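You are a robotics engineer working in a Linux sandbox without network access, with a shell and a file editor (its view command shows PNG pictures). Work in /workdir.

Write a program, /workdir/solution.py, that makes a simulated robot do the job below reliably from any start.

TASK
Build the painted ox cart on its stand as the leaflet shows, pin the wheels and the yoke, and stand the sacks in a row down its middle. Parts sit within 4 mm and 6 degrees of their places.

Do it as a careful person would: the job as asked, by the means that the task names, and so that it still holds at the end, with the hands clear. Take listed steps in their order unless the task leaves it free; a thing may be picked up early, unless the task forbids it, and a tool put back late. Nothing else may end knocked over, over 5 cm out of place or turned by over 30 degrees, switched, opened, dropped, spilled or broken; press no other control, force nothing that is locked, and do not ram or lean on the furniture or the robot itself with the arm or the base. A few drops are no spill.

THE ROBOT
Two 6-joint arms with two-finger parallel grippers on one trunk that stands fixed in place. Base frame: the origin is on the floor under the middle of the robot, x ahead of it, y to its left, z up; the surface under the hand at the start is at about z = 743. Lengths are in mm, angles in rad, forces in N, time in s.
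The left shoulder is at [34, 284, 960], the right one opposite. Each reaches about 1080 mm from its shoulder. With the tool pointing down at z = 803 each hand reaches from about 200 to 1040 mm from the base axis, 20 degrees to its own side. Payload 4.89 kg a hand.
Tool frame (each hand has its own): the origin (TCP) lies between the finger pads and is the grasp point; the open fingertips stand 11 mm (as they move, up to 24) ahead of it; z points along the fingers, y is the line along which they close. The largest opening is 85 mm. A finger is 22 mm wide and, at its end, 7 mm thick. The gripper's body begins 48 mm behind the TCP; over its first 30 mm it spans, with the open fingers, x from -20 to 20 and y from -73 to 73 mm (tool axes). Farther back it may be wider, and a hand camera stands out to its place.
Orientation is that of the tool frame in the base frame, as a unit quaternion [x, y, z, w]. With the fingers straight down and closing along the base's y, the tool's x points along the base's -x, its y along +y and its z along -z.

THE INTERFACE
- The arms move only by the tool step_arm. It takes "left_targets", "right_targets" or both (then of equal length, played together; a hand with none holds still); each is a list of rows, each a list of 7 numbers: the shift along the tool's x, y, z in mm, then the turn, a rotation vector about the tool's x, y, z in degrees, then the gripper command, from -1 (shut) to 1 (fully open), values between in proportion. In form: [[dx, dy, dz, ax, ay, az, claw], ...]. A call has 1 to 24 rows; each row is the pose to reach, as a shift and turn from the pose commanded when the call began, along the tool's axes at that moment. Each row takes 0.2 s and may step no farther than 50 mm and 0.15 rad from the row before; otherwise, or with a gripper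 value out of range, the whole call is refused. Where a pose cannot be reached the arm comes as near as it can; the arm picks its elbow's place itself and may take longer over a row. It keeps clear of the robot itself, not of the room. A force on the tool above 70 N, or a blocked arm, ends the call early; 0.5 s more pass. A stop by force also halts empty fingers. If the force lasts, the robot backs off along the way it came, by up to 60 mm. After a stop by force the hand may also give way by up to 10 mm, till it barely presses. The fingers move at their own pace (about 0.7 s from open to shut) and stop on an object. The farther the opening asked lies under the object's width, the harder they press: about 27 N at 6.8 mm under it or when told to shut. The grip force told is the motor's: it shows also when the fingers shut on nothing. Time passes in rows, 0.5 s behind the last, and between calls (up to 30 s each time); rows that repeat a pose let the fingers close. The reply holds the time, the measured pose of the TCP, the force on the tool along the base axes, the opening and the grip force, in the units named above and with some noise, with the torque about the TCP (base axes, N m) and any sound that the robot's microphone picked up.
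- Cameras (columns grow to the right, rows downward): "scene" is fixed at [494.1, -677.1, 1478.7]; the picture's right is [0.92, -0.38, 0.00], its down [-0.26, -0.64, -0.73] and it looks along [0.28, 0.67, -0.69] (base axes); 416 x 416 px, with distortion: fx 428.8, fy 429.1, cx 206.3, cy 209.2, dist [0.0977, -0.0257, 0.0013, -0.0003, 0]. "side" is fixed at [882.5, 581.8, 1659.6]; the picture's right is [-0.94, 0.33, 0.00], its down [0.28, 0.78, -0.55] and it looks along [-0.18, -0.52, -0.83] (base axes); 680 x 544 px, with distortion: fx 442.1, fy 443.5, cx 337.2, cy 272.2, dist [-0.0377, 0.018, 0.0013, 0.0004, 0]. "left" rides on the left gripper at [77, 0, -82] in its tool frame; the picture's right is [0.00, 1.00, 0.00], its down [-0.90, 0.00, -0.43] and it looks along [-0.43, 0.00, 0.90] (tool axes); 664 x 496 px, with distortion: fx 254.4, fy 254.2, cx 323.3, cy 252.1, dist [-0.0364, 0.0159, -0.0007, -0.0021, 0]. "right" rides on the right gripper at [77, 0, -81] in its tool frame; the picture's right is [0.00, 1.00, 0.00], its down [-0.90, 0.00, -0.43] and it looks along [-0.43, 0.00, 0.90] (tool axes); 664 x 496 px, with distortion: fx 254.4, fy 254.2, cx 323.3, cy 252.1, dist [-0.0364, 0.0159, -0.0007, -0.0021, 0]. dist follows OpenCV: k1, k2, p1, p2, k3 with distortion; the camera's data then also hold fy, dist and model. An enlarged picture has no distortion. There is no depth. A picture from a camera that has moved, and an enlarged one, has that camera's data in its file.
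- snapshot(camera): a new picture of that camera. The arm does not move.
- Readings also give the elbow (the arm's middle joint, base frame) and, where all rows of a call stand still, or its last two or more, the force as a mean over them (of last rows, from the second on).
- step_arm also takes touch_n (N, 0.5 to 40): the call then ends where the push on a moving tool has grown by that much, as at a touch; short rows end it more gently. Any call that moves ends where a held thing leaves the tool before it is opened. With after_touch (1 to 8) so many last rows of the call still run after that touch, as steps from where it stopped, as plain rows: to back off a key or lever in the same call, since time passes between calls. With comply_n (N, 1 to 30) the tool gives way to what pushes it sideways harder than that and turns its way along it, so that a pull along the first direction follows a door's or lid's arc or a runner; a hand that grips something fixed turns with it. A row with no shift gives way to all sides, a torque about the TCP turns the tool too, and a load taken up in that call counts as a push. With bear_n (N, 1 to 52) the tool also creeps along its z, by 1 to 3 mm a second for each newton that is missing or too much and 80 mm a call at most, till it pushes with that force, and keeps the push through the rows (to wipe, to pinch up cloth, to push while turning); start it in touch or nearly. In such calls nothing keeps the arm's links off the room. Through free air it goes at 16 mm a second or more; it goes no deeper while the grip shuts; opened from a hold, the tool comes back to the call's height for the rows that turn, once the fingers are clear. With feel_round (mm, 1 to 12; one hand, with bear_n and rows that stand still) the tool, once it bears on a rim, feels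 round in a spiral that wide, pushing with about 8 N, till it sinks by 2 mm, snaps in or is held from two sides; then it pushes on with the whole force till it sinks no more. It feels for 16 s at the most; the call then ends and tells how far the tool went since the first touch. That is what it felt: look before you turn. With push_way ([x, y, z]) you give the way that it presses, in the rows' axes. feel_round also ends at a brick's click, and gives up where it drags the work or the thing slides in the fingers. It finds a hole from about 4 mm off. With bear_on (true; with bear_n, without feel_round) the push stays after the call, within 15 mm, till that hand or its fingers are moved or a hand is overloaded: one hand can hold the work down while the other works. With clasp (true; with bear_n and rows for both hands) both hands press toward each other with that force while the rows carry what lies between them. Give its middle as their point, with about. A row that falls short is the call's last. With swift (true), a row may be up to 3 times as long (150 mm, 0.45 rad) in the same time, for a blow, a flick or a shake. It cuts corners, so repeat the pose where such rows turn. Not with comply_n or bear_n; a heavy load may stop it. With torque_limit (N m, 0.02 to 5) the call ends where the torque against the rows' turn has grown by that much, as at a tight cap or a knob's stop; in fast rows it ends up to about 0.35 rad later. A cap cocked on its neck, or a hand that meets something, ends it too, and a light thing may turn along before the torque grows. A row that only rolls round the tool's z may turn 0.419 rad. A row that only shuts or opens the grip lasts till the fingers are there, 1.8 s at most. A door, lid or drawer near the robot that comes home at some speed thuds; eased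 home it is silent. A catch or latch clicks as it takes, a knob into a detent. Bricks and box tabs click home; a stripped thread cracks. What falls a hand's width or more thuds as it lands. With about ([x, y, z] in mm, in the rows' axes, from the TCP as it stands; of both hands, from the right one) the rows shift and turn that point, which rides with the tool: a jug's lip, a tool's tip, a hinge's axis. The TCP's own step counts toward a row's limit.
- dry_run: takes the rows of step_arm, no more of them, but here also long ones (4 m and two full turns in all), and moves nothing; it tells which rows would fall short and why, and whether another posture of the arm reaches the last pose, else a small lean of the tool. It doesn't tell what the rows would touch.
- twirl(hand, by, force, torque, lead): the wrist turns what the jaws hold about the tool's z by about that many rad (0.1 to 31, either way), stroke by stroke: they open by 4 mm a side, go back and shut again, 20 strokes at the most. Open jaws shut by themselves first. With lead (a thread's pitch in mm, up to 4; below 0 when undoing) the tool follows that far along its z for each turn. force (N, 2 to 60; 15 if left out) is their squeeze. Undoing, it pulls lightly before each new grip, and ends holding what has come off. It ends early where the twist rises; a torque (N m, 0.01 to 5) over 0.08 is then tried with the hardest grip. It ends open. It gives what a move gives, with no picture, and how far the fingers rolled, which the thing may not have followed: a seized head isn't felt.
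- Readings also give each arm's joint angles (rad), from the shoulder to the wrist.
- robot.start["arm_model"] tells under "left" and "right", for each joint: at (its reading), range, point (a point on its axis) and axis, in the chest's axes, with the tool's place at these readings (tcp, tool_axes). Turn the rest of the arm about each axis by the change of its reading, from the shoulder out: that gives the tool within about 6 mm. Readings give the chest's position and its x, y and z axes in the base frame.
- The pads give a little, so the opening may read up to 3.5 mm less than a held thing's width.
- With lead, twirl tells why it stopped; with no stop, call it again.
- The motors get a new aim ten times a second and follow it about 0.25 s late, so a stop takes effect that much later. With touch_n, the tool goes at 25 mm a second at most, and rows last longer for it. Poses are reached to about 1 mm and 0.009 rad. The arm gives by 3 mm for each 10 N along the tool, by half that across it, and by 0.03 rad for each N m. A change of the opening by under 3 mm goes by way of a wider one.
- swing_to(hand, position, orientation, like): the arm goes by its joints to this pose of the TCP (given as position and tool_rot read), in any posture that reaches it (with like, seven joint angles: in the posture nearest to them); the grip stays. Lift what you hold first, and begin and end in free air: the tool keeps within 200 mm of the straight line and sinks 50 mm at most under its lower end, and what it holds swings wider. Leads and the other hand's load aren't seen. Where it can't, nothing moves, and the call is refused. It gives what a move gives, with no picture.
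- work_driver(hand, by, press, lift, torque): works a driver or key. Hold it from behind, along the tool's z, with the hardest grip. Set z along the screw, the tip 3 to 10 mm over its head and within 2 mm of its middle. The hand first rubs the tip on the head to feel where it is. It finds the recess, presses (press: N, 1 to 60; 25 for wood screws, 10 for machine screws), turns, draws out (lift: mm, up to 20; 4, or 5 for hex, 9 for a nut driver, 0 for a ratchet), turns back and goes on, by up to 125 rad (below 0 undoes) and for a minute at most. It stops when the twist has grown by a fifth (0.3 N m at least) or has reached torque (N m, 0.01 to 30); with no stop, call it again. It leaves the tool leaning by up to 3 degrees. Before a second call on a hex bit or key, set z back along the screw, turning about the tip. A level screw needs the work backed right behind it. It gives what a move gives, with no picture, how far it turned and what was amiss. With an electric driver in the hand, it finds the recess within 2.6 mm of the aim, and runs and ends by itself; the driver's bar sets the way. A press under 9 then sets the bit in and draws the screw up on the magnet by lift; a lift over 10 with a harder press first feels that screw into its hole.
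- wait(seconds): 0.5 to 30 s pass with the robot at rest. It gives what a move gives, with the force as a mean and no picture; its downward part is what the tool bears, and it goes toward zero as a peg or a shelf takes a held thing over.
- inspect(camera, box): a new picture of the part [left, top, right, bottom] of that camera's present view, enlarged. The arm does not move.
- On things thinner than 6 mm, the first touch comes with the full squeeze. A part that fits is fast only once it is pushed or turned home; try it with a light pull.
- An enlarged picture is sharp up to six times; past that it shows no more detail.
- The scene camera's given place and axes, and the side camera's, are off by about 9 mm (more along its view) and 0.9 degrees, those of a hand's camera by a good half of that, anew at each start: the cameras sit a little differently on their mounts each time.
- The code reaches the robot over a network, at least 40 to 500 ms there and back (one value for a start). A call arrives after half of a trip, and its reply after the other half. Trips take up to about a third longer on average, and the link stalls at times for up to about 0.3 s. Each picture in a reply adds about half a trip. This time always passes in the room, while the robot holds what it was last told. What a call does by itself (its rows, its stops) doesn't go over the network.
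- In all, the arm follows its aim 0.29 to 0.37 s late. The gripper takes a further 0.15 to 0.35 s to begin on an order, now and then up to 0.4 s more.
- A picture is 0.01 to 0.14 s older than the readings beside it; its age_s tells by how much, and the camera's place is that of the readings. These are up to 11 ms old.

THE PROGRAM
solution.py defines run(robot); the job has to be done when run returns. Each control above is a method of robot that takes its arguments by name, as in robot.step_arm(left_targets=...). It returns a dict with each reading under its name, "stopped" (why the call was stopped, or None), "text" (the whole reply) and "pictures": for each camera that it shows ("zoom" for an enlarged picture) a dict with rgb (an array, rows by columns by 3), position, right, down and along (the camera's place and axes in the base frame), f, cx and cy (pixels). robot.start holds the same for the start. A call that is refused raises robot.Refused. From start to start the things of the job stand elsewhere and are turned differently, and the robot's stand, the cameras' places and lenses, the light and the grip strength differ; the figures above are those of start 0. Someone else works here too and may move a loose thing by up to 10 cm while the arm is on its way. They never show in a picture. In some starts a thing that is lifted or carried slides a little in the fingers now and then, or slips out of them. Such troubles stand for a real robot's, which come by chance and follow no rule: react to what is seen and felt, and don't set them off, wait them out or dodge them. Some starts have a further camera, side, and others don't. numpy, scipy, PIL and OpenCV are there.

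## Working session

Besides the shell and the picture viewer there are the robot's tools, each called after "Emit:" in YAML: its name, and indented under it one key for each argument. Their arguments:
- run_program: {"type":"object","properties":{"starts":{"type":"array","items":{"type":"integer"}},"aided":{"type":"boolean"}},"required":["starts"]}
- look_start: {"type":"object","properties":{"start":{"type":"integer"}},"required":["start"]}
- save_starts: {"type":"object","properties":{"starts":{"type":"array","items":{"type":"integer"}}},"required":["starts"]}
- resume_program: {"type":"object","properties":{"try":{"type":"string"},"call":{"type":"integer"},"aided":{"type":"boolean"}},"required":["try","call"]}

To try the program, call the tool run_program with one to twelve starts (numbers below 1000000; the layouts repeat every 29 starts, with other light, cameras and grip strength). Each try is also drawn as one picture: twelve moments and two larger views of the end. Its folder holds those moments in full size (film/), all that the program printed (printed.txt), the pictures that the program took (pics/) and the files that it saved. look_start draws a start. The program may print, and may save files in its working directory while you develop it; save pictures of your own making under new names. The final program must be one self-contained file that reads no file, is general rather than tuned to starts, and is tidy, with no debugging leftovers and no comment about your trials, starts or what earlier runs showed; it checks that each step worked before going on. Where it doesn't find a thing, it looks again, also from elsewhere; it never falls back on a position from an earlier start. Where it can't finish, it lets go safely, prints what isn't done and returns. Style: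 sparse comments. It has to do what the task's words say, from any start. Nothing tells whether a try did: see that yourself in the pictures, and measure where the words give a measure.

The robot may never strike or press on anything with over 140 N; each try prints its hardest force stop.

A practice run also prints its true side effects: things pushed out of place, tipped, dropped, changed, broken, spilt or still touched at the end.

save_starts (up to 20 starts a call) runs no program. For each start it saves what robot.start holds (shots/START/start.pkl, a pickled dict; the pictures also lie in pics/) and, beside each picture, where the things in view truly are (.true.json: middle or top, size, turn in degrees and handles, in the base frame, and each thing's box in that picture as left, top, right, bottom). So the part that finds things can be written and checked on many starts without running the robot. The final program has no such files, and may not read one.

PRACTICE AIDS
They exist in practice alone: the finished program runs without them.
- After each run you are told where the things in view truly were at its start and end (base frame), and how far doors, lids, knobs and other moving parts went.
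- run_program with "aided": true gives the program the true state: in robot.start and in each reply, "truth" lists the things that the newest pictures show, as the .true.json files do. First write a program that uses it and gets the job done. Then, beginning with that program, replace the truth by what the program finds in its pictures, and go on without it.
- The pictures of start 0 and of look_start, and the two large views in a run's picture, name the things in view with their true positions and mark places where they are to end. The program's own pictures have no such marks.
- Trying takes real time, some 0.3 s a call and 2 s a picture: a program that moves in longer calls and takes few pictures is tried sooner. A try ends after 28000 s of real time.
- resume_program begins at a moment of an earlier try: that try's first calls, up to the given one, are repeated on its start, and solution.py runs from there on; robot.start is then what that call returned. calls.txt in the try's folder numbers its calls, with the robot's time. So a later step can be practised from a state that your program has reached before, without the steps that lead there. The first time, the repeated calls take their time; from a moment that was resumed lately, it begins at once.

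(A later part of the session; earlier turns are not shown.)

```bash
cd /workdir; cat src/a_head.py src/b_mesh.py src/c_view.py
```

```text
"""Builds the painted ox cart: stakes, gates and sides, wheels, pins, yoke and sacks."""
import collections
import copy
import functools
import itertools

import cv2
import numpy as np
from scipy import ndimage
from scipy.spatial import distance
from scipy.spatial.transform import Rotation

HANDS = ('left', 'right')
UP = np.array([0.0, 0.0, 1.0])


# ---------------------------------------------------------------- poses (4 x 4, mm)

def pose(p=(0, 0, 0), R=None):
    T = np.eye(4)
    T[:3, 3] = p
    if R is not None:
        T[:3, :3] = R
    return T


def shift(x=0.0, y=0.0, z=0.0):
    return pose((x, y, z))


def turn(axis, degrees):
    i, j = {'x': (1, 2), 'y': (2, 0), 'z': (0, 1)}[axis]
    c, s = np.cos(np.radians(degrees)), np.sin(np.radians(degrees))
    T = np.eye(4)
    T[i, i], T[i, j], T[j, i], T[j, j] = c, -s, s, c
    return T


def inv(T):
    return pose(-T[:3, :3].T @ T[:3, 3], T[:3, :3].T)


def apply(T, P):
    return np.asarray(P, float) @ T[:3, :3].T + T[:3, 3]


def twist(v):
    """Pose from a shift in mm and a rotation vector in degrees."""
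    return pose(v[:3], Rotation.from_rotvec(v[3:], degrees=True).as_matrix())


def untwist(T):
    return np.r_[T[:3, 3], Rotation.from_matrix(T[:3, :3]).as_rotvec(degrees=True)]


def apart(A, B):
    """Distance in mm and angle in degrees between two poses."""
    v = untwist(inv(A) @ B)
    return np.linalg.norm(v[:3]), np.linalg.norm(v[3:])


def moved(T, d):
    return pose(d) @ T


def unit(v):
    return v / np.maximum(np.linalg.norm(v, axis=-1, keepdims=True), 1e-12)


def angle(a, b):
    return np.degrees(np.arccos(np.clip(unit(a) @ unit(b), -1, 1)))


def heading(T):
    return np.degrees(np.arctan2(T[1, 0], T[0, 0]))


def by_cost(option):
    return option[0]


def by_gain(option):
    return -option[0]


VERBOSE = False  #dev
# ---------------------------------------------------------------- shapes

def rect(x0, x1, y0, y1):
    return np.array([(x0, y0), (x1, y0), (x1, y1), (x0, y1)], float)


def circle(r, n=24, x=0.0, y=0.0):
    a = np.arange(n) * 2 * np.pi / n
    return np.c_[x + r * np.cos(a), y + r * np.sin(a)]


class Mesh:
    """Faces, which hide what is behind them, and edges, which are looked for in pictures."""

    def __init__(self):
        self.tris, self.normals = np.zeros((0, 3, 3)), np.zeros((0, 3))
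        self.edges, self.colours, self.marks = np.zeros((0, 4, 3)), np.zeros(0, int), np.zeros(0, bool)

    def add(self, tris, normals, edges, colour, T):
        T = np.eye(4) if T is None else T
        R = T[:3, :3]
        tris = np.reshape(tris, (-1, 3, 3))
        self.tris = np.concatenate([self.tris, apply(T, tris)])
        self.normals = np.concatenate([self.normals, np.reshape(normals, (-1, 3)) @ R.T])
        edges = np.reshape(edges, (-1, 4, 3))
        edges = np.concatenate([apply(T, edges[:, :2]), edges[:, 2:] @ R.T], 1)
        self.edges = np.concatenate([self.edges, edges])
        self.colours = np.concatenate([self.colours, np.broadcast_to(colour, len(edges))])
        self.marks = np.concatenate([self.marks, np.full(len(edges), not len(tris))])
        corners = np.concatenate([self.tris.reshape(-1, 3), self.edges[:, 0]])
        self.low, self.high = corners.min(0), corners.max(0)
        self.middle, self.radius = (self.low + self.high) / 2, np.linalg.norm(self.high - self.low) / 2
        return self

    def loft(self, rings, colour, T=None, plain=False):
        """Solid through (outline, z) rings from the bottom up; outlines run anticlockwise."""
        P = np.array([np.c_[ring, np.full(len(ring), z)] for ring, z in rings])
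        Q = np.roll(P, -1, 1)
        sides = unit(np.cross(Q[1:] - P[:-1], P[1:] - Q[:-1]))
        n = P.shape[1]
        around = np.concatenate([np.tile(-UP, (1, n, 1)), sides, np.tile(UP, (1, n, 1))])
        edges = np.concatenate([np.stack([P, Q, around[:-1], around[1:]], 2),
                                np.stack([P[:-1], P[1:], sides, np.roll(sides, 1, 1)], 2)])
        tris = [np.stack([P[:-1], Q[:-1], Q[1:]], 2), np.stack([P[:-1], Q[1:], P[1:]], 2)]
        normals = [sides, sides]
        for ring, normal in ((P[0, ::-1], -UP), (P[-1], UP)):
            tris.append(np.stack([np.tile(ring[0], (n - 2, 1)), ring[1:-1], ring[2:]], 1))
            normals.append(np.tile(normal, (n - 2, 1)))
        return self.add(np.concatenate([t.reshape(-1, 3, 3) for t in tris]),
                        np.concatenate([v.reshape(-1, 3) for v in normals]),
                        [] if plain else edges, colour, T)

    def prism(self, outline, z0, z1, colour, T=None, plain=False):
        return self.loft([(outline, z0), (outline, z1)], colour, T, plain)

    def box(self, x0, x1, y0, y1, z0, z1, colour, T=None, plain=False):
        return self.prism(rect(x0, x1, y0, y1), z0, z1, colour, T, plain)

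    def lathe(self, profile, colour, T=None, n=24):
        return self.loft([(circle(r, n), z) for r, z in profile], colour, T)

    def mark(self, path, z, colour, T=None):
        """A path on a face that looks along +z, with the colour to its right."""
        P = np.c_[path, np.full(len(path), z)]
        inward = unit(np.cross(UP, P[1:] - P[:-1]))
        return self.add([], [], np.stack([P[:-1], P[1:], np.tile(UP, (len(inward), 1)), inward], 1), colour, T)

    def hole(self, ring, z, T=None):
        return self.mark(np.r_[ring, ring[:1]], z, HOLE, T)

    def hides(self, T, eye, points, slack=0.6):
        """Which of the points the solid at T covers, seen from eye."""
        back = inv(T)
        eye = apply(back, eye)
        rays = apply(back, points) - eye
        far = np.linalg.norm(rays, axis=1)
        rays /= far[:, None]
        out = np.zeros(len(points), bool)
        near = np.linalg.norm(np.cross(rays, self.middle - eye), axis=1) < self.radius
        a, b, c = (self.tris - eye).transpose(1, 0, 2)
        depth = (a * self.normals).sum(1)
        front = depth < 0
        if not (near.any() and front.any()):
            return out
        a, b, c, depth, normals = a[front], b[front], c[front], depth[front], self.normals[front]
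        rays = rays[near]
        s = [rays @ np.cross(u, v).T for u, v in ((a, b), (b, c), (c, a))]
        facing = rays @ normals.T
        before = (facing < 0) & (facing * far[near, None] < depth - slack * np.abs(facing) - 0.02)
        # Fans over a hollow outline cancel by their winding.
        winding = ((s[0] < 0) & (s[1] < 0) & (s[2] < 0)).astype(int) - ((s[0] > 0) & (s[1] > 0) & (s[2] > 0))
        out[near] = (winding * before).sum(1) > 0
        return out


# ---------------------------------------------------------------- pictures

PLAIN, HOLE, LINE, ORANGE, YELLOW, RED, BLUE, GREEN, BRASS, TAN, JUTE, PAINTED, PAPER, GREY, MAROON = range(15)
# hue from, hue to, least saturation, most saturation, least brightness
TINTS = {ORANGE: (2, 24, 0.42, 2, 60), YELLOW: (36, 56, 0.5, 2, 35), RED: (-20, 15, 0.4, 2, 25),
         BLUE: (205, 235, 0.33, 2, 25), GREEN: (110, 175, 0.22, 2, 20), BRASS: (33, 52, 0.43, 2, 30),
         TAN: (20, 37, 0.18, 0.62, 30), JUTE: (26, 42, 0.2, 0.56, 30), PAPER: (20, 60, 0.06, 0.36, 70)}
# per cent of red and green in a colour at its palest and at its fullest, and their scatter
STREAKS = {GREY: (32, 33.2, 35, 33.2, 0.9), PAPER: (33.7, 33.7, 36.6, 33.4, 0.8), TAN: (37.7, 33.4, 42.4, 33.1, 0.8),
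           JUTE: (37.5, 33.9, 42.8, 34.1, 0.8), ORANGE: (46, 28, 65, 27, 1.1), MAROON: (35, 30.5, 52, 27.8, 1.0),
           RED: (38, 29.5, 75, 17, 1.6), YELLOW: (42, 37.7, 52.5, 40.5, 1.7), BRASS: (41.3, 37.4, 57.4, 37, 1.4),
           GREEN: (31, 36.5, 21, 47, 1.3), BLUE: (34, 31.5, 11, 29, 1.7)}
NOMINAL_MOUNT = pose((77, 0, -81.5), (turn('y', -25.45) @ turn('z', 90))[:3, :3])


def palette(shares, odd=0.04):
    """How likely each mixture of red and green is on a surface with these shares of colours."""
    grid = np.indices((100, 100)).reshape(2, -1).T + 0.5
    total = np.full(len(grid), odd / 3000)
    for colour, share in shares.items():
        *ends, scatter = STREAKS[colour]
        density = ((1 + distance.cdist(grid, np.linspace(ends[:2], ends[2:], 30), 'sqeuclidean') / (2 * scatter) ** 2) ** -3).sum(1)
        total += share * density / density.sum()
    return total.astype(np.float32)


class View:
    """A picture without distortion, with the camera's given pose."""

    def __init__(self, picture, camera):
        rgb = np.ascontiguousarray(picture['rgb'])
        self.f, self.centre = float(picture['f']), np.array([picture['cx'], picture['cy']], float)
        self.size = np.array(rgb.shape[1::-1])
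        if picture.get('dist') is not None:
            K = np.array([[self.f, 0, self.centre[0]], [0, picture.get('fy', self.f), self.centre[1]], [0, 0, 1]])
            square = K.copy()
            square[1, 1] = self.f
            maps = cv2.initUndistortRectifyMap(K, np.array(picture['dist'], float), None, square,
                                               tuple(self.size), cv2.CV_32FC1)
            rgb = cv2.remap(rgb, *maps, cv2.INTER_CUBIC, borderMode=cv2.BORDER_REPLICATE)
        self.rgb = rgb.astype(np.float32)
        axes = np.c_[picture['right'], picture['down'], picture['along']]
        self.given = pose(picture['position'], Rotation.from_matrix(axes).as_matrix())
        self.camera = camera
        self.blockers = []
        self.maps = {}

    @property
    def pose(self):
        return self.camera.offset @ self.given @ self.camera.error

    def pixels(self, local):
        return self.centre + self.f * local[..., :2] / np.maximum(local[..., 2:], 1.0)

    def project(self, P):
        return self.pixels(apply(inv(self.pose), P))

    def inside(self, uv, margin=0):
        return np.all((uv > margin) & (uv < self.size - 1 - margin), -1)

    def on_level(self, uv, z):
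        """Where the rays through these pixels meet the level z."""
        uv = np.asarray(uv, float)
        T = self.pose
        rays = np.concatenate([(uv - self.centre) / self.f, np.ones(uv.shape[:-1] + (1,))], -1) @ T[:3, :3].T
        return T[:3, 3] + rays * (z - T[2, 3]) / np.minimum(rays[..., 2:], -1e-3)

    def tint(self, colour):
        """How much each pixel has this colour, from 0 to 1."""
        if not self.maps:
            smooth = cv2.GaussianBlur(self.rgb, (0, 0), 0.8) / self.camera.white
            hue, self.maps['sat'], self.maps['value'] = cv2.split(cv2.cvtColor(smooth, cv2.COLOR_RGB2HSV))
            self.maps['hue'] = (hue + 90) % 360 - 90
        if colour not in self.maps:
            hue, sat, value = (self.maps[k] for k in ('hue', 'sat', 'value'))
            if colour == PAINTED:
                level = np.max([self.tint(c) for c in (RED, YELLOW, GREEN, BLUE)], 0)
            else:
                h0, h1, s0, s1, v0 = TINTS[colour]
                level = (ramp(np.minimum(hue - h0, h1 - hue), 6) * ramp(np.minimum(sat - s0, s1 - sat), 0.14)
                         * ramp(value - v0, 20))
            self.maps[colour] = level.astype(np.float32)
        return self.maps[colour]

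    def mixtures(self):
        """Each pixel's place in a palette."""
        rgb = cv2.GaussianBlur(self.rgb, (0, 0), 0.7) / self.camera.white + 3
        share = (99.9 * rgb / rgb.sum(2, keepdims=True)).astype(int)
        return 100 * share[..., 0] + share[..., 1]

    def sees(self, P, solids=()):
        seen = self.inside(self.project(P), 3) & (apply(inv(self.pose), P)[:, 2] > 20)
        seen[seen] = in_sight(self.pose[:3, 3], P[seen], [*solids, *self.blockers])
        return seen


def in_sight(eye, P, solids):
    """Which of the points none of the (mesh, pose) solids hides from eye."""
    seen = np.ones(len(P), bool)
    if len(P) and solids:
        middles = np.array([T[:3, :3] @ mesh.middle + T[:3, 3] for mesh, T in solids]) - eye
        along = np.clip(middles @ unit(P - eye).T, 0, np.linalg.norm(P - eye, axis=1))
        gaps = (middles ** 2).sum(1) - (2 * along * (middles @ unit(P - eye).T) - along ** 2).max(1)
        for (mesh, T), gap in zip(solids, gaps):
            if gap < mesh.radius ** 2 and seen.any():
                seen[seen] = ~mesh.hides(T, eye, P[seen])
    return seen


def ramp(x, width):
    return np.clip(0.5 + x / width, 0, 1)


def sample(image, uv):
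    uv = uv.astype(np.float32)
    return cv2.remap(image, uv[..., 0], uv[..., 1], cv2.INTER_LINEAR, borderMode=cv2.BORDER_REPLICATE)


def outline(view, mesh, T, solids=(), spacing=7.0):
    """Points on the mesh's visible edges: their places on the mesh, pixels, outward normals and colours."""
    to_camera = inv(view.pose) @ T
    eye = inv(to_camera)[:3, 3]
    a, b, n1, n2 = mesh.edges.transpose(1, 0, 2)
    ray = unit(eye - (a + b) / 2)
    f1, f2 = (ray * n1).sum(1), (ray * n2).sum(1)
    rim = (f1 > 0) != (f2 > 0)
    crease = (np.minimum(f1, f2) > 0.08) & ((n1 * n2).sum(1) < 0.75)
    keep = np.where(mesh.marks, f1 > 0.1, rim | crease)
    keep &= (mesh.colours != LINE) | (f1 * view.f > 0.7 * np.linalg.norm(eye))
    keep &= (apply(to_camera, a)[:, 2] > 20) & (apply(to_camera, b)[:, 2] > 20)
    a, b, out = a[keep], b[keep], (n1 + n2)[keep]
    colours = np.where(rim | mesh.marks, mesh.colours, PLAIN)[keep]
    ua, ub = view.pixels(apply(to_camera, a)), view.pixels(apply(to_camera, b))
    length = np.minimum(np.linalg.norm(ub - ua, axis=1), 1500)
    ends = np.cumsum(length)
    at = np.arange(spacing / 2, ends[-1] if len(ends) else 0, spacing)
    i = np.searchsorted(ends, at)
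    corner = np.minimum(3.0 / length[i], 0.5)
    share = np.clip(1 - (ends[i] - at) / length[i], corner, 1 - corner)
    za, zb = apply(to_camera, a)[i, 2], apply(to_camera, b)[i, 2]
    share = (share * za / (share * za + (1 - share) * zb))[:, None]
    P = a[i] + share * (b[i] - a[i])
    uv = view.pixels(apply(to_camera, P))
    normal = unit(ub - ua)[i] @ np.array([[0, 1.0], [-1, 0]])
    outward = view.pixels(apply(to_camera, P + 0.2 * out[i])) - uv
    normal[(normal * outward).sum(1) < 0] *= -1
    seen = view.sees(apply(T, P), [(mesh, T), *solids])
    return P[seen], uv[seen], normal[seen], colours[i][seen]


def find_edges(view, uv, normal, colours, reach):
    """How far along each normal the edge lies in the picture, in pixels, and how clear it is."""
    step = max(0.5, reach / 10)
    half = np.ceil(2 * reach / step + max(3, 6 / step))
    s = step * np.arange(-half, half + 1)
    line = uv[:, None] + s[None, :, None] * normal[:, None]
    side = 1.5 * normal[:, None, ::-1] * [1, -1]
    rgb = sum(sample(view.rgb, line + k * side) for k in (-1, 0, 1)) / 3
    rgb = np.sqrt(rgb + 10) * 20
    drawn = colours == LINE
    bare = ndimage.grey_opening(rgb, (1, int(max(3, 9 / step)), 1)) if drawn.any() else rgb
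    contrast = np.linalg.norm(ndimage.gaussian_filter1d(bare, 1.4, axis=1, order=1), axis=2) * 3.5
    contrast[drawn] = ndimage.gaussian_filter1d((rgb - bare)[drawn, :, 1], max(1.4, 1.5 / step), axis=1) * 1.5
    response = contrast / (contrast + 30)
    for colour in set(colours) & set(TINTS):
        k = colours == colour
        level = sample(view.tint(colour), line[k])
        width = max(2, int(round(2.5 / step)))
        inner = ndimage.uniform_filter1d(level, width, axis=1)
        inner, outer = np.roll(inner, width, 1), np.roll(inner, -width, 1)
        response[k] *= 0.3 + 0.7 * np.clip(1.3 * (inner - outer), 0, 1) + 0.15 * inner
    response[colours == PLAIN] *= 0.6
    peak = (contrast >= np.roll(contrast, 1, 1)) & (contrast > np.roll(contrast, -1, 1)) & (contrast > 5)
    score = response * peak * np.exp(-0.5 * (s / reach) ** 2) * view.inside(line, 1) * (np.abs(s) <= 2 * reach)
    j = np.clip(score.argmax(1), 1, len(s) - 2)
    i = np.arange(len(j))
    a, b, c = contrast[i, j - 1], contrast[i, j], contrast[i, j + 1]
    offset = s[j] + step * np.clip(0.5 * (a - c) / np.minimum(a - 2 * b + c, -1e-6), -1, 1)
    return offset, response[i, j] * (score[i, j] > 0)
```

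```bash
cd /workdir; cat src/d_parts.py
```

```text
# ---------------------------------------------------------------- the parts
# The cart's frame lies on the middle of the bed, with x away from the tongue. A part's z is the way
# in which it comes out of its place on the cart.

TABLE, BED_HEIGHT, RACK_HEIGHT, PLATE_HEIGHT = 743.0, 120.0, 32.0, 14.0
AXLE_Z, WHEEL_Y, PIN_Y, YOKE_X, TONGUE_Z = -35.0, 62.5, 96.0, -180.0, -22.0
NEAR, FAR, WIDE = 490.0, 1100.0, 760.0
UPRIGHT, CAMERA_BODY = turn('x', 90), np.array([83.0, 0, -98])
SAME = np.eye(4)
QUARTER_TURNS = Rotation.create_group('O').as_matrix()


def turns(n):
    return [turn('z', 360 * k / n) for k in range(n)]


def block(x0, x1, y0, y1, z0, z1, T=SAME, round_=False):
    middle = T @ shift((x0 + x1) / 2, (y0 + y1) / 2, (z0 + z1) / 2)
    return middle, np.array([x1 - x0, y1 - y0, z1 - z0]) / 2, round_


TABLE_BLOCK = block(480, 1300, -1500, 1500, TABLE - 60, TABLE)


def drum(r, z0, z1, T=SAME):
    return block(-r, r, -r, r, z0, z1, T, True)


def fill(blocks, gap, inset=0.0):
    """A grid of points through the blocks."""
    points = []
    for T, half, round_ in blocks:
        half = np.maximum(half - inset, 0)
        P = np.array(list(itertools.product(*(np.linspace(-h, h, int(np.ceil(2 * h / gap)) + 1) for h in half))))
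        if round_:
            P[:, :2] *= np.minimum(1, half[0] / np.maximum(np.hypot(P[:, :1], P[:, 1:2]), 1e-6))
        points.append(apply(T, P))
    return np.concatenate(points)


def spread_out(P, count):
    """Indices of so many of the points, as far apart as can be."""
    chosen, gaps = [], np.linalg.norm(P - P.mean(0), axis=1) + 1e4
    for _ in range(count):
        chosen.append(gaps.argmax())
        gaps = np.minimum(gaps, np.linalg.norm(P - P[chosen[-1]], axis=1))
    return chosen


def depth_in(blocks, P):
    """Signed distance of each point from the blocks, below zero inside."""
    poses, half, round_ = (np.array(k) for k in zip(*blocks))
    return signed_distance(poses, half, round_, P).min(0)


def signed_distance(poses, half, round_, P):
    local = np.abs((P[None] - poses[:, None, :3, 3]) @ poses[:, :3, :3])
    local[round_, :, 0] = np.hypot(local[round_, :, 0], local[round_, :, 1])
    local[round_, :, 1] = -1e3
    d = local - half[:, None]
    out = np.maximum(d, 0)
    return np.sqrt((out * out).sum(2)) + np.minimum(d.max(2), 0)


def finger_reach(width):
    """How far the fingertips stand ahead of the TCP."""
    return np.sqrt(57.5 ** 2 - (width / 2 - 5.7) ** 2) - 33


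class Grasp:
    """The tool in a part's frame: it closes along y on the frame's origin, which lies depth behind the fingertips.

    span is what the open fingers have to clear. Where that is more than the width, the part turns as
    they close: settled is then the tool's pose afterwards, and the hold is too unsure for mounting.
    """

    def __init__(self, frame, tilt, width, depth, across=0.0, cost=0.0, span=0.0):
        self.T = self.settled = frame @ turn('y', 180 + tilt) @ shift(across, 0, depth - finger_reach(width))
        self.frame, self.width, self.span, self.cost, self.mounts = frame, width, max(span, width), cost, span <= width


def both_ways(values):
    return sorted({side * value for value in values for side in (1, -1)})


def top_grasps(frame, width, depth, tilts, cost=0.0):
    return [Grasp(frame, tilt, width, depth, 0, cost + abs(tilt) / 30) for tilt in both_ways(tilts)]


def floor_grasps(frame, width, room, tilts, cost=0.0, span=0.0, best=0.0):
    """Grasps whose fingers end room below the frame's origin."""
    grasps = []
    for tilt in tilts:
        s, c = np.sin(np.radians(abs(tilt))), np.cos(np.radians(tilt))
        edge = min(11.0, room / max(2 * s, 1e-6))
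        grasps.append(Grasp(frame, tilt, width, (room - edge * s) / c, np.sign(tilt) * (11 - edge),
                            cost + abs(tilt - best) / 30, span))
    return grasps


def low_grasps(frame, width, room, leans, cost=0.0, span=0.0):
    """Grasps on a lying part, leaning toward its top."""
    return [grasp for side in (1, -1) for grasp in floor_grasps(
        frame @ turn('y', 90 * side), width, room, [-side * lean for lean in leans], cost, span, -45 * side)]


class Kind:
    """What is known of a kind of thing.

    rests are its poses on a flat support, same the turns that leave it as it is, feet the points that go
    in first, travel how far they slide in, and drops how far above its place it may be let go. painted
    are the blocks that bear its colour, coats the shares of colours on them, waists further frames
    and widths at which it can be pinched, and clarity how well its edges show.
    """

    def __init__(self, name, colour, mesh, blocks, rests, painted=None, same=(SAME,), grasps=(),
                 travel=0.0, feet=((0, 0, 0),), drops=(0,), coats=None, waists=(), clarity=1.0):
        self.name, self.colour, self.mesh, self.blocks, self.clarity = name, colour, mesh, blocks, clarity
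        self.rests, self.same, self.travel, self.feet, self.drops = rests, same, travel, np.array(feet, float), drops
        self.grasps = sorted((grasp for grasp in grasps if depth_in(blocks, apply(grasp.T, [CAMERA_BODY]))[0] > 36),
                             key=lambda grasp: grasp.cost)
        self.waists = [*{id(g.frame): (g.frame, g.width) for g in grasps if g.mounts}.values(), *waists]
        self.radius = np.linalg.norm(mesh.tris - mesh.middle, axis=2).max()
        self.round = len(same) > 4
        self.corners = fill([block(*np.c_[mesh.low, mesh.high].ravel())], 1e4)
        painted = painted or blocks
        self.coats = [(palette(shares), under or painted) for shares, under in coats or [({colour: 1}, None)]]
        self.size = size = np.prod(painted[0][1]) ** (1 / 3)
        chance = np.random.default_rng(0)
        self.body = chance.permutation(fill(painted, size / 2, 1.5))[:60]
        margin = 4 + size / 10
        around = fill(painted, size / 2, -margin)
        self.around = chance.permutation(around[depth_in(painted, around) > 0.9 * margin])[:60]
        self.centre = painted[0][0][:3, 3]

    def apart(self, A, B):
        """Distance in mm and angle in degrees between two poses, but for turns that make no difference."""
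        turned = angle(A[:3, 2], B[:3, 2]) if self.round else min(apart(A @ S, B)[1] for S in self.same)
        return np.linalg.norm(apply(A, self.centre) - apply(B, self.centre)), turned

    def squared(self, T):
        """The same pose, with a round part's y level."""
        if not self.round or abs(T[2, 2]) > 0.995:
            return T
        y = unit(np.cross(T[:3, 2], UP))
        return pose(T[:3, 3], np.c_[np.cross(y, T[:3, 2]), y, T[:3, 2]])

    def twins(self):
        """Turns after which the part fills much the same room, and so may be mistaken for itself."""
        extent, twins = self.mesh.high - self.mesh.low, [SAME]
        for R, pivot in itertools.product(QUARTER_TURNS, (self.mesh.middle, self.centre)):
            T = pose(pivot) @ pose(R=R) @ pose(-pivot)
            if np.abs(np.abs(R) @ extent - extent).max() < extent.max() / 4:
                if all(np.any(np.greater(self.apart(T, other), (4, 45))) for other in twins):
                    twins.append(T)
        return twins[1:]

    def skin(self):
        """Points spread evenly over the surface, their normals and which of the coats is there."""
        P = np.random.default_rng(0).uniform(self.mesh.low - 1, self.mesh.high + 1, (60000, 3))
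        depth = lambda P: np.array([depth_in(under, P) for _, under in self.coats])
        P = P[np.abs(depth(P).min(0) - 0.2) < 0.2]
        N = unit(np.stack([depth(P + d).min(0) - depth(P - d).min(0) for d in 0.1 * np.eye(3)], 1))
        chosen = spread_out(np.c_[P, N * self.radius / 4], 160)
        return np.float32(P[chosen]), np.float32(N[chosen]), depth(P[chosen]).argmin(0)

    def balls(self):
        balls = []
        for b in self.blocks:
            thin = max(b[1].min(), 2.0)
            P = np.unique(fill([b], max(1.6 * thin, 9), thin).round(2), axis=0)
            balls.append(np.c_[P, np.full(len(P), 1.15 * thin)])
        return np.concatenate(balls)


def stand_kind():
    mesh = Mesh().box(-83, 83, -61, 61, -22, 0, ORANGE).box(-200, -83, -9, 9, -40, -22, ORANGE)
    for x, y in itertools.product((-70, 70), (-48, 48)):
        mesh.hole(rect(x - 6.3, x + 6.3, y - 6.3, y + 6.3), 0)
    for x in (YOKE_X - 12, YOKE_X + 12):
        mesh.box(x - 2.25, x + 2.25, -9, 9, -22, -17.5, PLAIN)
    mesh.hole(circle(2.65, 12, YOKE_X), TONGUE_Z).box(-12, 12, -61, 61, -48, -22, GREEN)
    for side in (1, -1):
        mesh.lathe([(6, 61), (6, 106), (4, 109)], PLAIN, shift(z=AXLE_Z) @ turn('x', -90 * side))
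        mesh.hole(circle(2.5, 12, 0, side * PIN_Y), AXLE_Z + 5.75)
    mesh.box(-195, 90, -105, 105, -120, -106, PLAIN)
    mesh.box(-20, 20, -20, 20, -106, -48, PLAIN, plain=True).box(-146, -134, -6, 6, -106, -40, PLAIN, plain=True)
    painted = [block(-83, 83, -61, 61, -22, 0), block(-200, -83, -9, 9, -40, -22)]
    blocks = painted + [block(-195, 90, -105, 105, -120, -106), block(-12, 12, -61, 61, -48, -22),
                        drum(6, -109, 109, shift(z=AXLE_Z) @ UPRIGHT), block(-194, -166, -9, 9, -22, -17.5),
                        block(-20, 20, -20, 20, -106, -48), block(-146, -134, -6, 6, -106, -40)]
    grasps = [Grasp(shift(-150, 0, -30) @ T, tilt, 18, 8, 0, abs(tilt) / 30, 22) for T in turns(2) for tilt in (0, 25, -25)]
    return Kind('stand', ORANGE, mesh, blocks, [shift(z=BED_HEIGHT)], painted, grasps=grasps,
                coats=[({ORANGE: 0.5, MAROON: 0.5, GREEN: 0.08, GREY: 0.1}, None)])


def rack_kind():
    mesh = Mesh().box(-25, 225, -95, 95, -RACK_HEIGHT, 0, TAN)
    return Kind('rack', TAN, mesh, [block(-25, 225, -95, 95, -RACK_HEIGHT, 0)], [shift(z=RACK_HEIGHT)])


def table_kind():
    return Kind('table', GREY, Mesh().box(0, 700, -630, 630, -30, 0, PLAIN), [block(0, 700, -630, 630, -30, 0)], [SAME])


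def leaflet_kind():
    lean = turn('y', 28.7)
    sheet, prop = (block(0, thick, -210, 210, 0, 320, lean) for thick in (4, 170))
    kind = Kind('leaflet', PAPER, Mesh().box(0, 2, -210, 210, 0, 320, PAPER, lean), [prop], [SAME], [sheet],
                coats=[({PAPER: 0.7, MAROON: 0.15, RED: 0.15, ORANGE: 0.05, GREEN: 0.1, YELLOW: 0.1, BLUE: 0.05}, None)])
    rim = lambda d: apply(lean, [(0, y, z) for y in np.linspace(-210 - d, 210 + d, 15) for z in np.linspace(-d, 200, 9)
                                 if z == -d or abs(y) > 209 + d])
    kind.body, kind.around = rim(-8), rim(10)
    return kind


def stake_kind():
    """The grooves face along x and y."""
    s, w, d = 9.95, 3.6, 5.2
    ring = np.array([(-s, -s), (s, -s), (s, -w), (d, -w), (d, w), (s, w), (s, s), (w, s), (w, d), (-w, d), (-w, s), (-s, s)])
    mesh = Mesh().prism(ring, 0, 70, YELLOW)
    mesh.loft([(rect(-h, h, -h, h), z) for h, z in ((4.2, -17.3), (6, -14.8), (6, 0))], PLAIN)
    blocks = [block(-10, 10, -10, 10, 0, 70), block(-6, 6, -6, 6, -17.3, 0)]
    rests = [shift(z=10) @ turn('y', 90) @ T for T in turns(4)] + [shift(z=70) @ turn('y', 180)]
    grasps = []
    for T in turns(4):
        grasps += top_grasps(shift(z=56) @ T, 20, 15, (0, 15, 30, 45))
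        for z, leans, cost in ((55, (0, 30, 45, 60), 3), (35, (-45, -20, 0, 25, 50), 4), (14, (-50, -25, 0), 4)):
            grasps += low_grasps(shift(z=z) @ T, 20, 8.5, leans, cost)
    return Kind('stake', YELLOW, mesh, blocks, rests, blocks[:1], grasps=grasps, travel=17.3, feet=[(0, 0, -17.3)],
                waists=[(shift(z=z) @ T, width) for z, width in ((66, 20), (4, 20), (-11, 12)) for T in turns(4)[:2]],
                coats=[({YELLOW: 1, BRASS: 0.3}, None), ({MAROON: 0.5, TAN: 0.4, ORANGE: 0.2}, blocks[1:])])


def panel_kind(name, colour, half, low, high, pattern):
    x = np.linspace(1, -1, 13)
    ring = np.r_[[(-half, 3), (2 - half, 0), (half - 2, 0), (half, 3)], np.c_[x * half, high - (high - low) * x * x]]
    mesh, inset = Mesh().prism(ring, -2.95, 2.95, colour, UPRIGHT), 0.055 * high
    for T in turns(2):
        mesh.mark(np.roll(rect(inset - half, half - inset, inset, low), 1, 0), 2.95, LINE, T @ UPRIGHT)
        mesh.mark([(half / 2, high - inset), (-half / 2, high - inset)], 2.95, LINE, T @ UPRIGHT)
    blocks = [block(-half, half, -3, 3, 0, low), block(-0.7 * half, 0.7 * half, -3, 3, low, high)]
    top = lambda x: high - (high - low) * (x / half) ** 2
    grasps = top_grasps(shift(z=high - 13), 6, 14, (0, 15, 30))
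    for side in (1, -1):
        grasps += [Grasp(shift(-side * aside, 0, high - 11), side * tilt, 6, 12, 0, tilt / 30) for tilt, aside in ((45, 11), (54, 19))]
        for x, z, way in ((half / 2, top(half / 2) - 9, 10), (half - 18, low - 10, 50), (half - 9, low / 2, 90),
                          (half - 12, 12, 135), (half / 3, 9, 180)):
            grasps += top_grasps(shift(side * x, 0, z) @ turn('y', side * way), 6, 9, (0, 30), 4)
    for x, T in itertools.product(both_ways((0, 15, 28)), turns(2)):
        width = top(max(abs(x) - 11, 0))
        grasps += floor_grasps(shift(x, 0, width / 2) @ turn('x', 90) @ T, width, 2, both_ways((0, 20, 40)), 4 + abs(x) / 40)
    return Kind(name, colour, mesh, blocks, [shift(z=3) @ turn('x', -90)], same=turns(2), grasps=grasps, travel=70,
                feet=[(half - 3, 0, 0), (3 - half, 0, 0)], coats=[({colour: 0.8, YELLOW: 0.45, BRASS: 0.15, GREY: 0.1, **pattern}, None)])


def wheel_kind():
    """It is held by its hub, since there is no room for a finger between the wheel and the cart."""
    mesh = Mesh().lathe([(64.9, 0), (64.9, 9.6)], PLAIN, n=48).lathe([(14, 9.6), (14, 24)], BLUE)
    mesh.hole(circle(6.5, 20), 24).hole(circle(6.5, 20), 0, turn('x', 180))
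    tyre = circle(64.1, 48)[np.arange(48, -1, -1) % 48]
    mesh.mark(tyre, 9.6, RED).mark(tyre, 0, RED, turn('x', 180))
    blocks = [drum(65, 0, 10), drum(14, 10, 24)]
    grasps = []
    for tilt in both_ways((0, 20, 35, 50)):
        s, c = np.sin(np.radians(abs(tilt))), np.cos(np.radians(tilt))
        edge = 11.0 if tilt == 0 else 6.5 * s + 2
        grasps.append(Grasp(shift(z=18), tilt, 28, (6.5 - edge * s) / c, np.sign(tilt) * (11 - edge), abs(abs(tilt) - 20) / 30))
    rim = lambda z: shift(65, 0, z) @ turn('y', 90) @ turn('z', 90)
    for T in turns(2):
        grasps += top_grasps(rim(4.8) @ shift(z=-8) @ T, 9.6, 10, (0, 30), 4)
        # A wheel that lies on its hub is scooped up by the rim.
        for slope, depth, span in ((28, 11, 17), (36, 10, 19.5), (45, 9.5, 23)):
            grasps.append(Grasp(rim(9.6) @ turn('x', slope) @ shift(y=-span / 2) @ T, 0, 9.6, depth, 0, 3 + slope / 12, span))
            grasps[-1].settled = Grasp(rim(4.8) @ T, 0, 9.6, depth).T
    return Kind('wheel', PAINTED, mesh, blocks, [SAME, shift(z=24) @ turn('y', 180)], blocks[:1], turns(24), grasps, 109 - WHEEL_Y,
                coats=[({RED: 0.4, BLUE: 0.3, YELLOW: 0.45, BRASS: 0.15, GREY: 0.15, GREEN: 0.15}, [drum(64, 5, 10), blocks[1]]),
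                       ({GREY: 0.7}, [drum(65, 0.2, 9.8)]), ({RED: 1}, [drum(64, 0, 5)])])


def pin_kind():
    mesh = Mesh().lathe([(1.1, -26), (2.2, -23), (2.2, 0)], BRASS, n=16).lathe([(6.05, 0), (6.05, 14), (4, 17)], BRASS)
    blocks = [drum(6, 0, 17), drum(2.2, -26, 0)]
    head = shift(z=8)
    grasps = top_grasps(head, 12, 6.5, (0,)) + [Grasp(head, tilt, 12, 5, -3 * np.sign(tilt), abs(tilt) / 30) for tilt in both_ways((15, 30))]
    grasps += low_grasps(head, 12, 5, (-55, -45, -35, -20, 0, 20, 35, 45, 55), 2)
    for askew, span in ((14, 16), (27, 22), (40, 32)):
        for a in both_ways([askew]):
            grasps += low_grasps(head @ turn('x', a), 12, 5, both_ways((0, 20, 35, 45)), 2 + askew / 8, span)
    for a, width, leans, cost in ((90, 42, (0, 20, 35, 50), 5), (70, 40, (0, 20), 9), (110, 40, (0, 20), 9)):
        grasps += low_grasps(shift(z=-4.5) @ turn('x', a), width, 5, leans, cost, 43)
    return Kind('pin', BRASS, mesh, blocks, [shift(z=6) @ turn('y', 90), shift(z=17) @ turn('y', 180)],
                same=turns(24), grasps=grasps, travel=26, feet=[(0, 0, -26)], drops=(0, 5, 10), waists=[(shift(z=-15), 4.4)])


def yoke_kind():
    a = np.linspace(0, np.pi, 9)
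    half = np.r_[[(9.6, 5.2), (9.6, 0)], np.c_[43 - 20 * np.cos(a), 12.7 * np.sin(a)],
                 [(76, 0), (78.5, 14.3), (71.5, 17.6), (46.4, 25.5), (38, 25.1), (9.6, 17)]]
    mesh = Mesh().prism(np.r_[half, half[::-1] * [-1, 1]], -9.05, 9.05, GREEN, UPRIGHT).hole(circle(2.6, 12), 17)
    painted = [block(-78, 78, -9, 9, 10, 18), block(-58, -26, -9, 9, 14, 25), block(26, 58, -9, 9, 14, 25)]
    blocks = [block(-78.5, 78.5, -9, 9, 0, 17.5), block(-64, -18, -9, 9, 17, 25.5), block(18, 64, -9, 9, 17, 25.5)]
    rests = [SAME, shift(z=9) @ turn('x', -90), shift(z=25.5) @ turn('x', 180)]
    grasps, tilts = [], both_ways((0, 25, 50))
    for x in (-23, 23):
        grasps += top_grasps(shift(x, 0, 12), 18, 9, (0,)) + top_grasps(shift(x, 0, 13), 18, 6, (15, 30))
    for x, z in ((-66, 13), (-43, 19), (-16, 10), (16, 10), (43, 19), (66, 13)):
        grasps += floor_grasps(shift(x, 0, z), 18, 9, tilts, 3 + abs(x) / 30)
        grasps += floor_grasps(shift(x, 0, z) @ turn('x', 180), 18, min(24 - z, 9), tilts, 4 + abs(x) / 30)
    for (x, z, width), T in itertools.product(((-43, 18, 15), (0, 8.7, 17.4), (43, 18, 15)), turns(2)):
        grasps += floor_grasps(shift(x, 0, z) @ turn('x', 90) @ T, width, 7.5, tilts, 4.5)
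    return Kind('yoke', GREEN, mesh, blocks, rests, painted, turns(2), grasps, 5.2, [(9.6, 0, 0), (-9.6, 0, 0)])


def sack_kind():
    mesh = Mesh().lathe([(15, 0), (20, 7), (20, 52.5), (18.5, 57.7), (7, 69), (10.5, 82)], JUTE)
    blocks = [drum(20, 0, 58), drum(10.5, 58, 82), drum(15, 58, 63)]
    grasps = top_grasps(shift(z=44), 40, 11, (0, 15, 30)) + low_grasps(shift(z=36), 40, 12, (-45, -20, 0, 15, 30, 45, 60), 3)
    return Kind('sack', JUTE, mesh, blocks, [SAME, shift(z=20) @ turn('y', 90)], [drum(20, 0, 58), drum(8, 58, 82)],
                turns(24), grasps, 70, coats=[({JUTE: 1, RED: 0.05}, None)], waists=[(shift(z=77), 21), (shift(z=12), 40)], clarity=0.8)


TABLETOP, STAND, RACK, LEAFLET, STAKE, WHEEL, PIN, YOKE, SACK = (make() for make in (
    table_kind, stand_kind, rack_kind, leaflet_kind, stake_kind, wheel_kind, pin_kind, yoke_kind, sack_kind))
GATE = panel_kind('gate', BLUE, 42.45, 55.9, 65.9, {RED: 0.12, ORANGE: 0.06, MAROON: 0.06})
SIDE = panel_kind('side', RED, 64.5, 49.5, 60, {GREEN: 0.04, ORANGE: 0.04})
PIN_HOLES = [(PIN, shift(y=y)) for y in (-22, 22)]


def rack_load(side):
    """What the left (1) or the right (-1) rack holds."""
    return [(GATE, shift(52, 0, -14) @ turn('z', 90)), (SIDE, shift(150, -45 * side, -14)),
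            (WHEEL, shift(151.5, 45 * side, 41) @ turn('z', 90 * side) @ turn('y', 90)),
            *((STAKE, shift(0, y, 0) @ turn('z', -90 * side)) for y in (-75, 75))]


def leaflet_steps():
    """The places on the cart, step by step as the leaflet has them."""
    corners = ((-70, -48, 0), (70, -48, 90), (70, 48, 180), (-70, 48, 270))
    return [('stake', STAKE, [shift(x, y) @ turn('z', yaw) for x, y, yaw in corners]),
            ('gate', GATE, [shift(x) @ turn('z', 90) for x in (-70, 70)]),
            ('side', SIDE, [shift(0, y) for y in (-48, 48)]),
            ('wheel', WHEEL, [shift(0, s * WHEEL_Y, AXLE_Z) @ turn('z', 90 * s) @ turn('y', 90) for s in (-1, 1)]),
            ('wheel pin', PIN, [shift(0, s * PIN_Y, AXLE_Z + 6) for s in (-1, 1)]),
            ('yoke', YOKE, [shift(YOKE_X, 0, TONGUE_Z - 5.2) @ turn('z', 90)]),
            ('yoke pin', PIN, [shift(YOKE_X, 0, TONGUE_Z + 11.8)]),
            ('sack', SACK, [shift(x) for x in (42.5, 0, -42.5)])]
```

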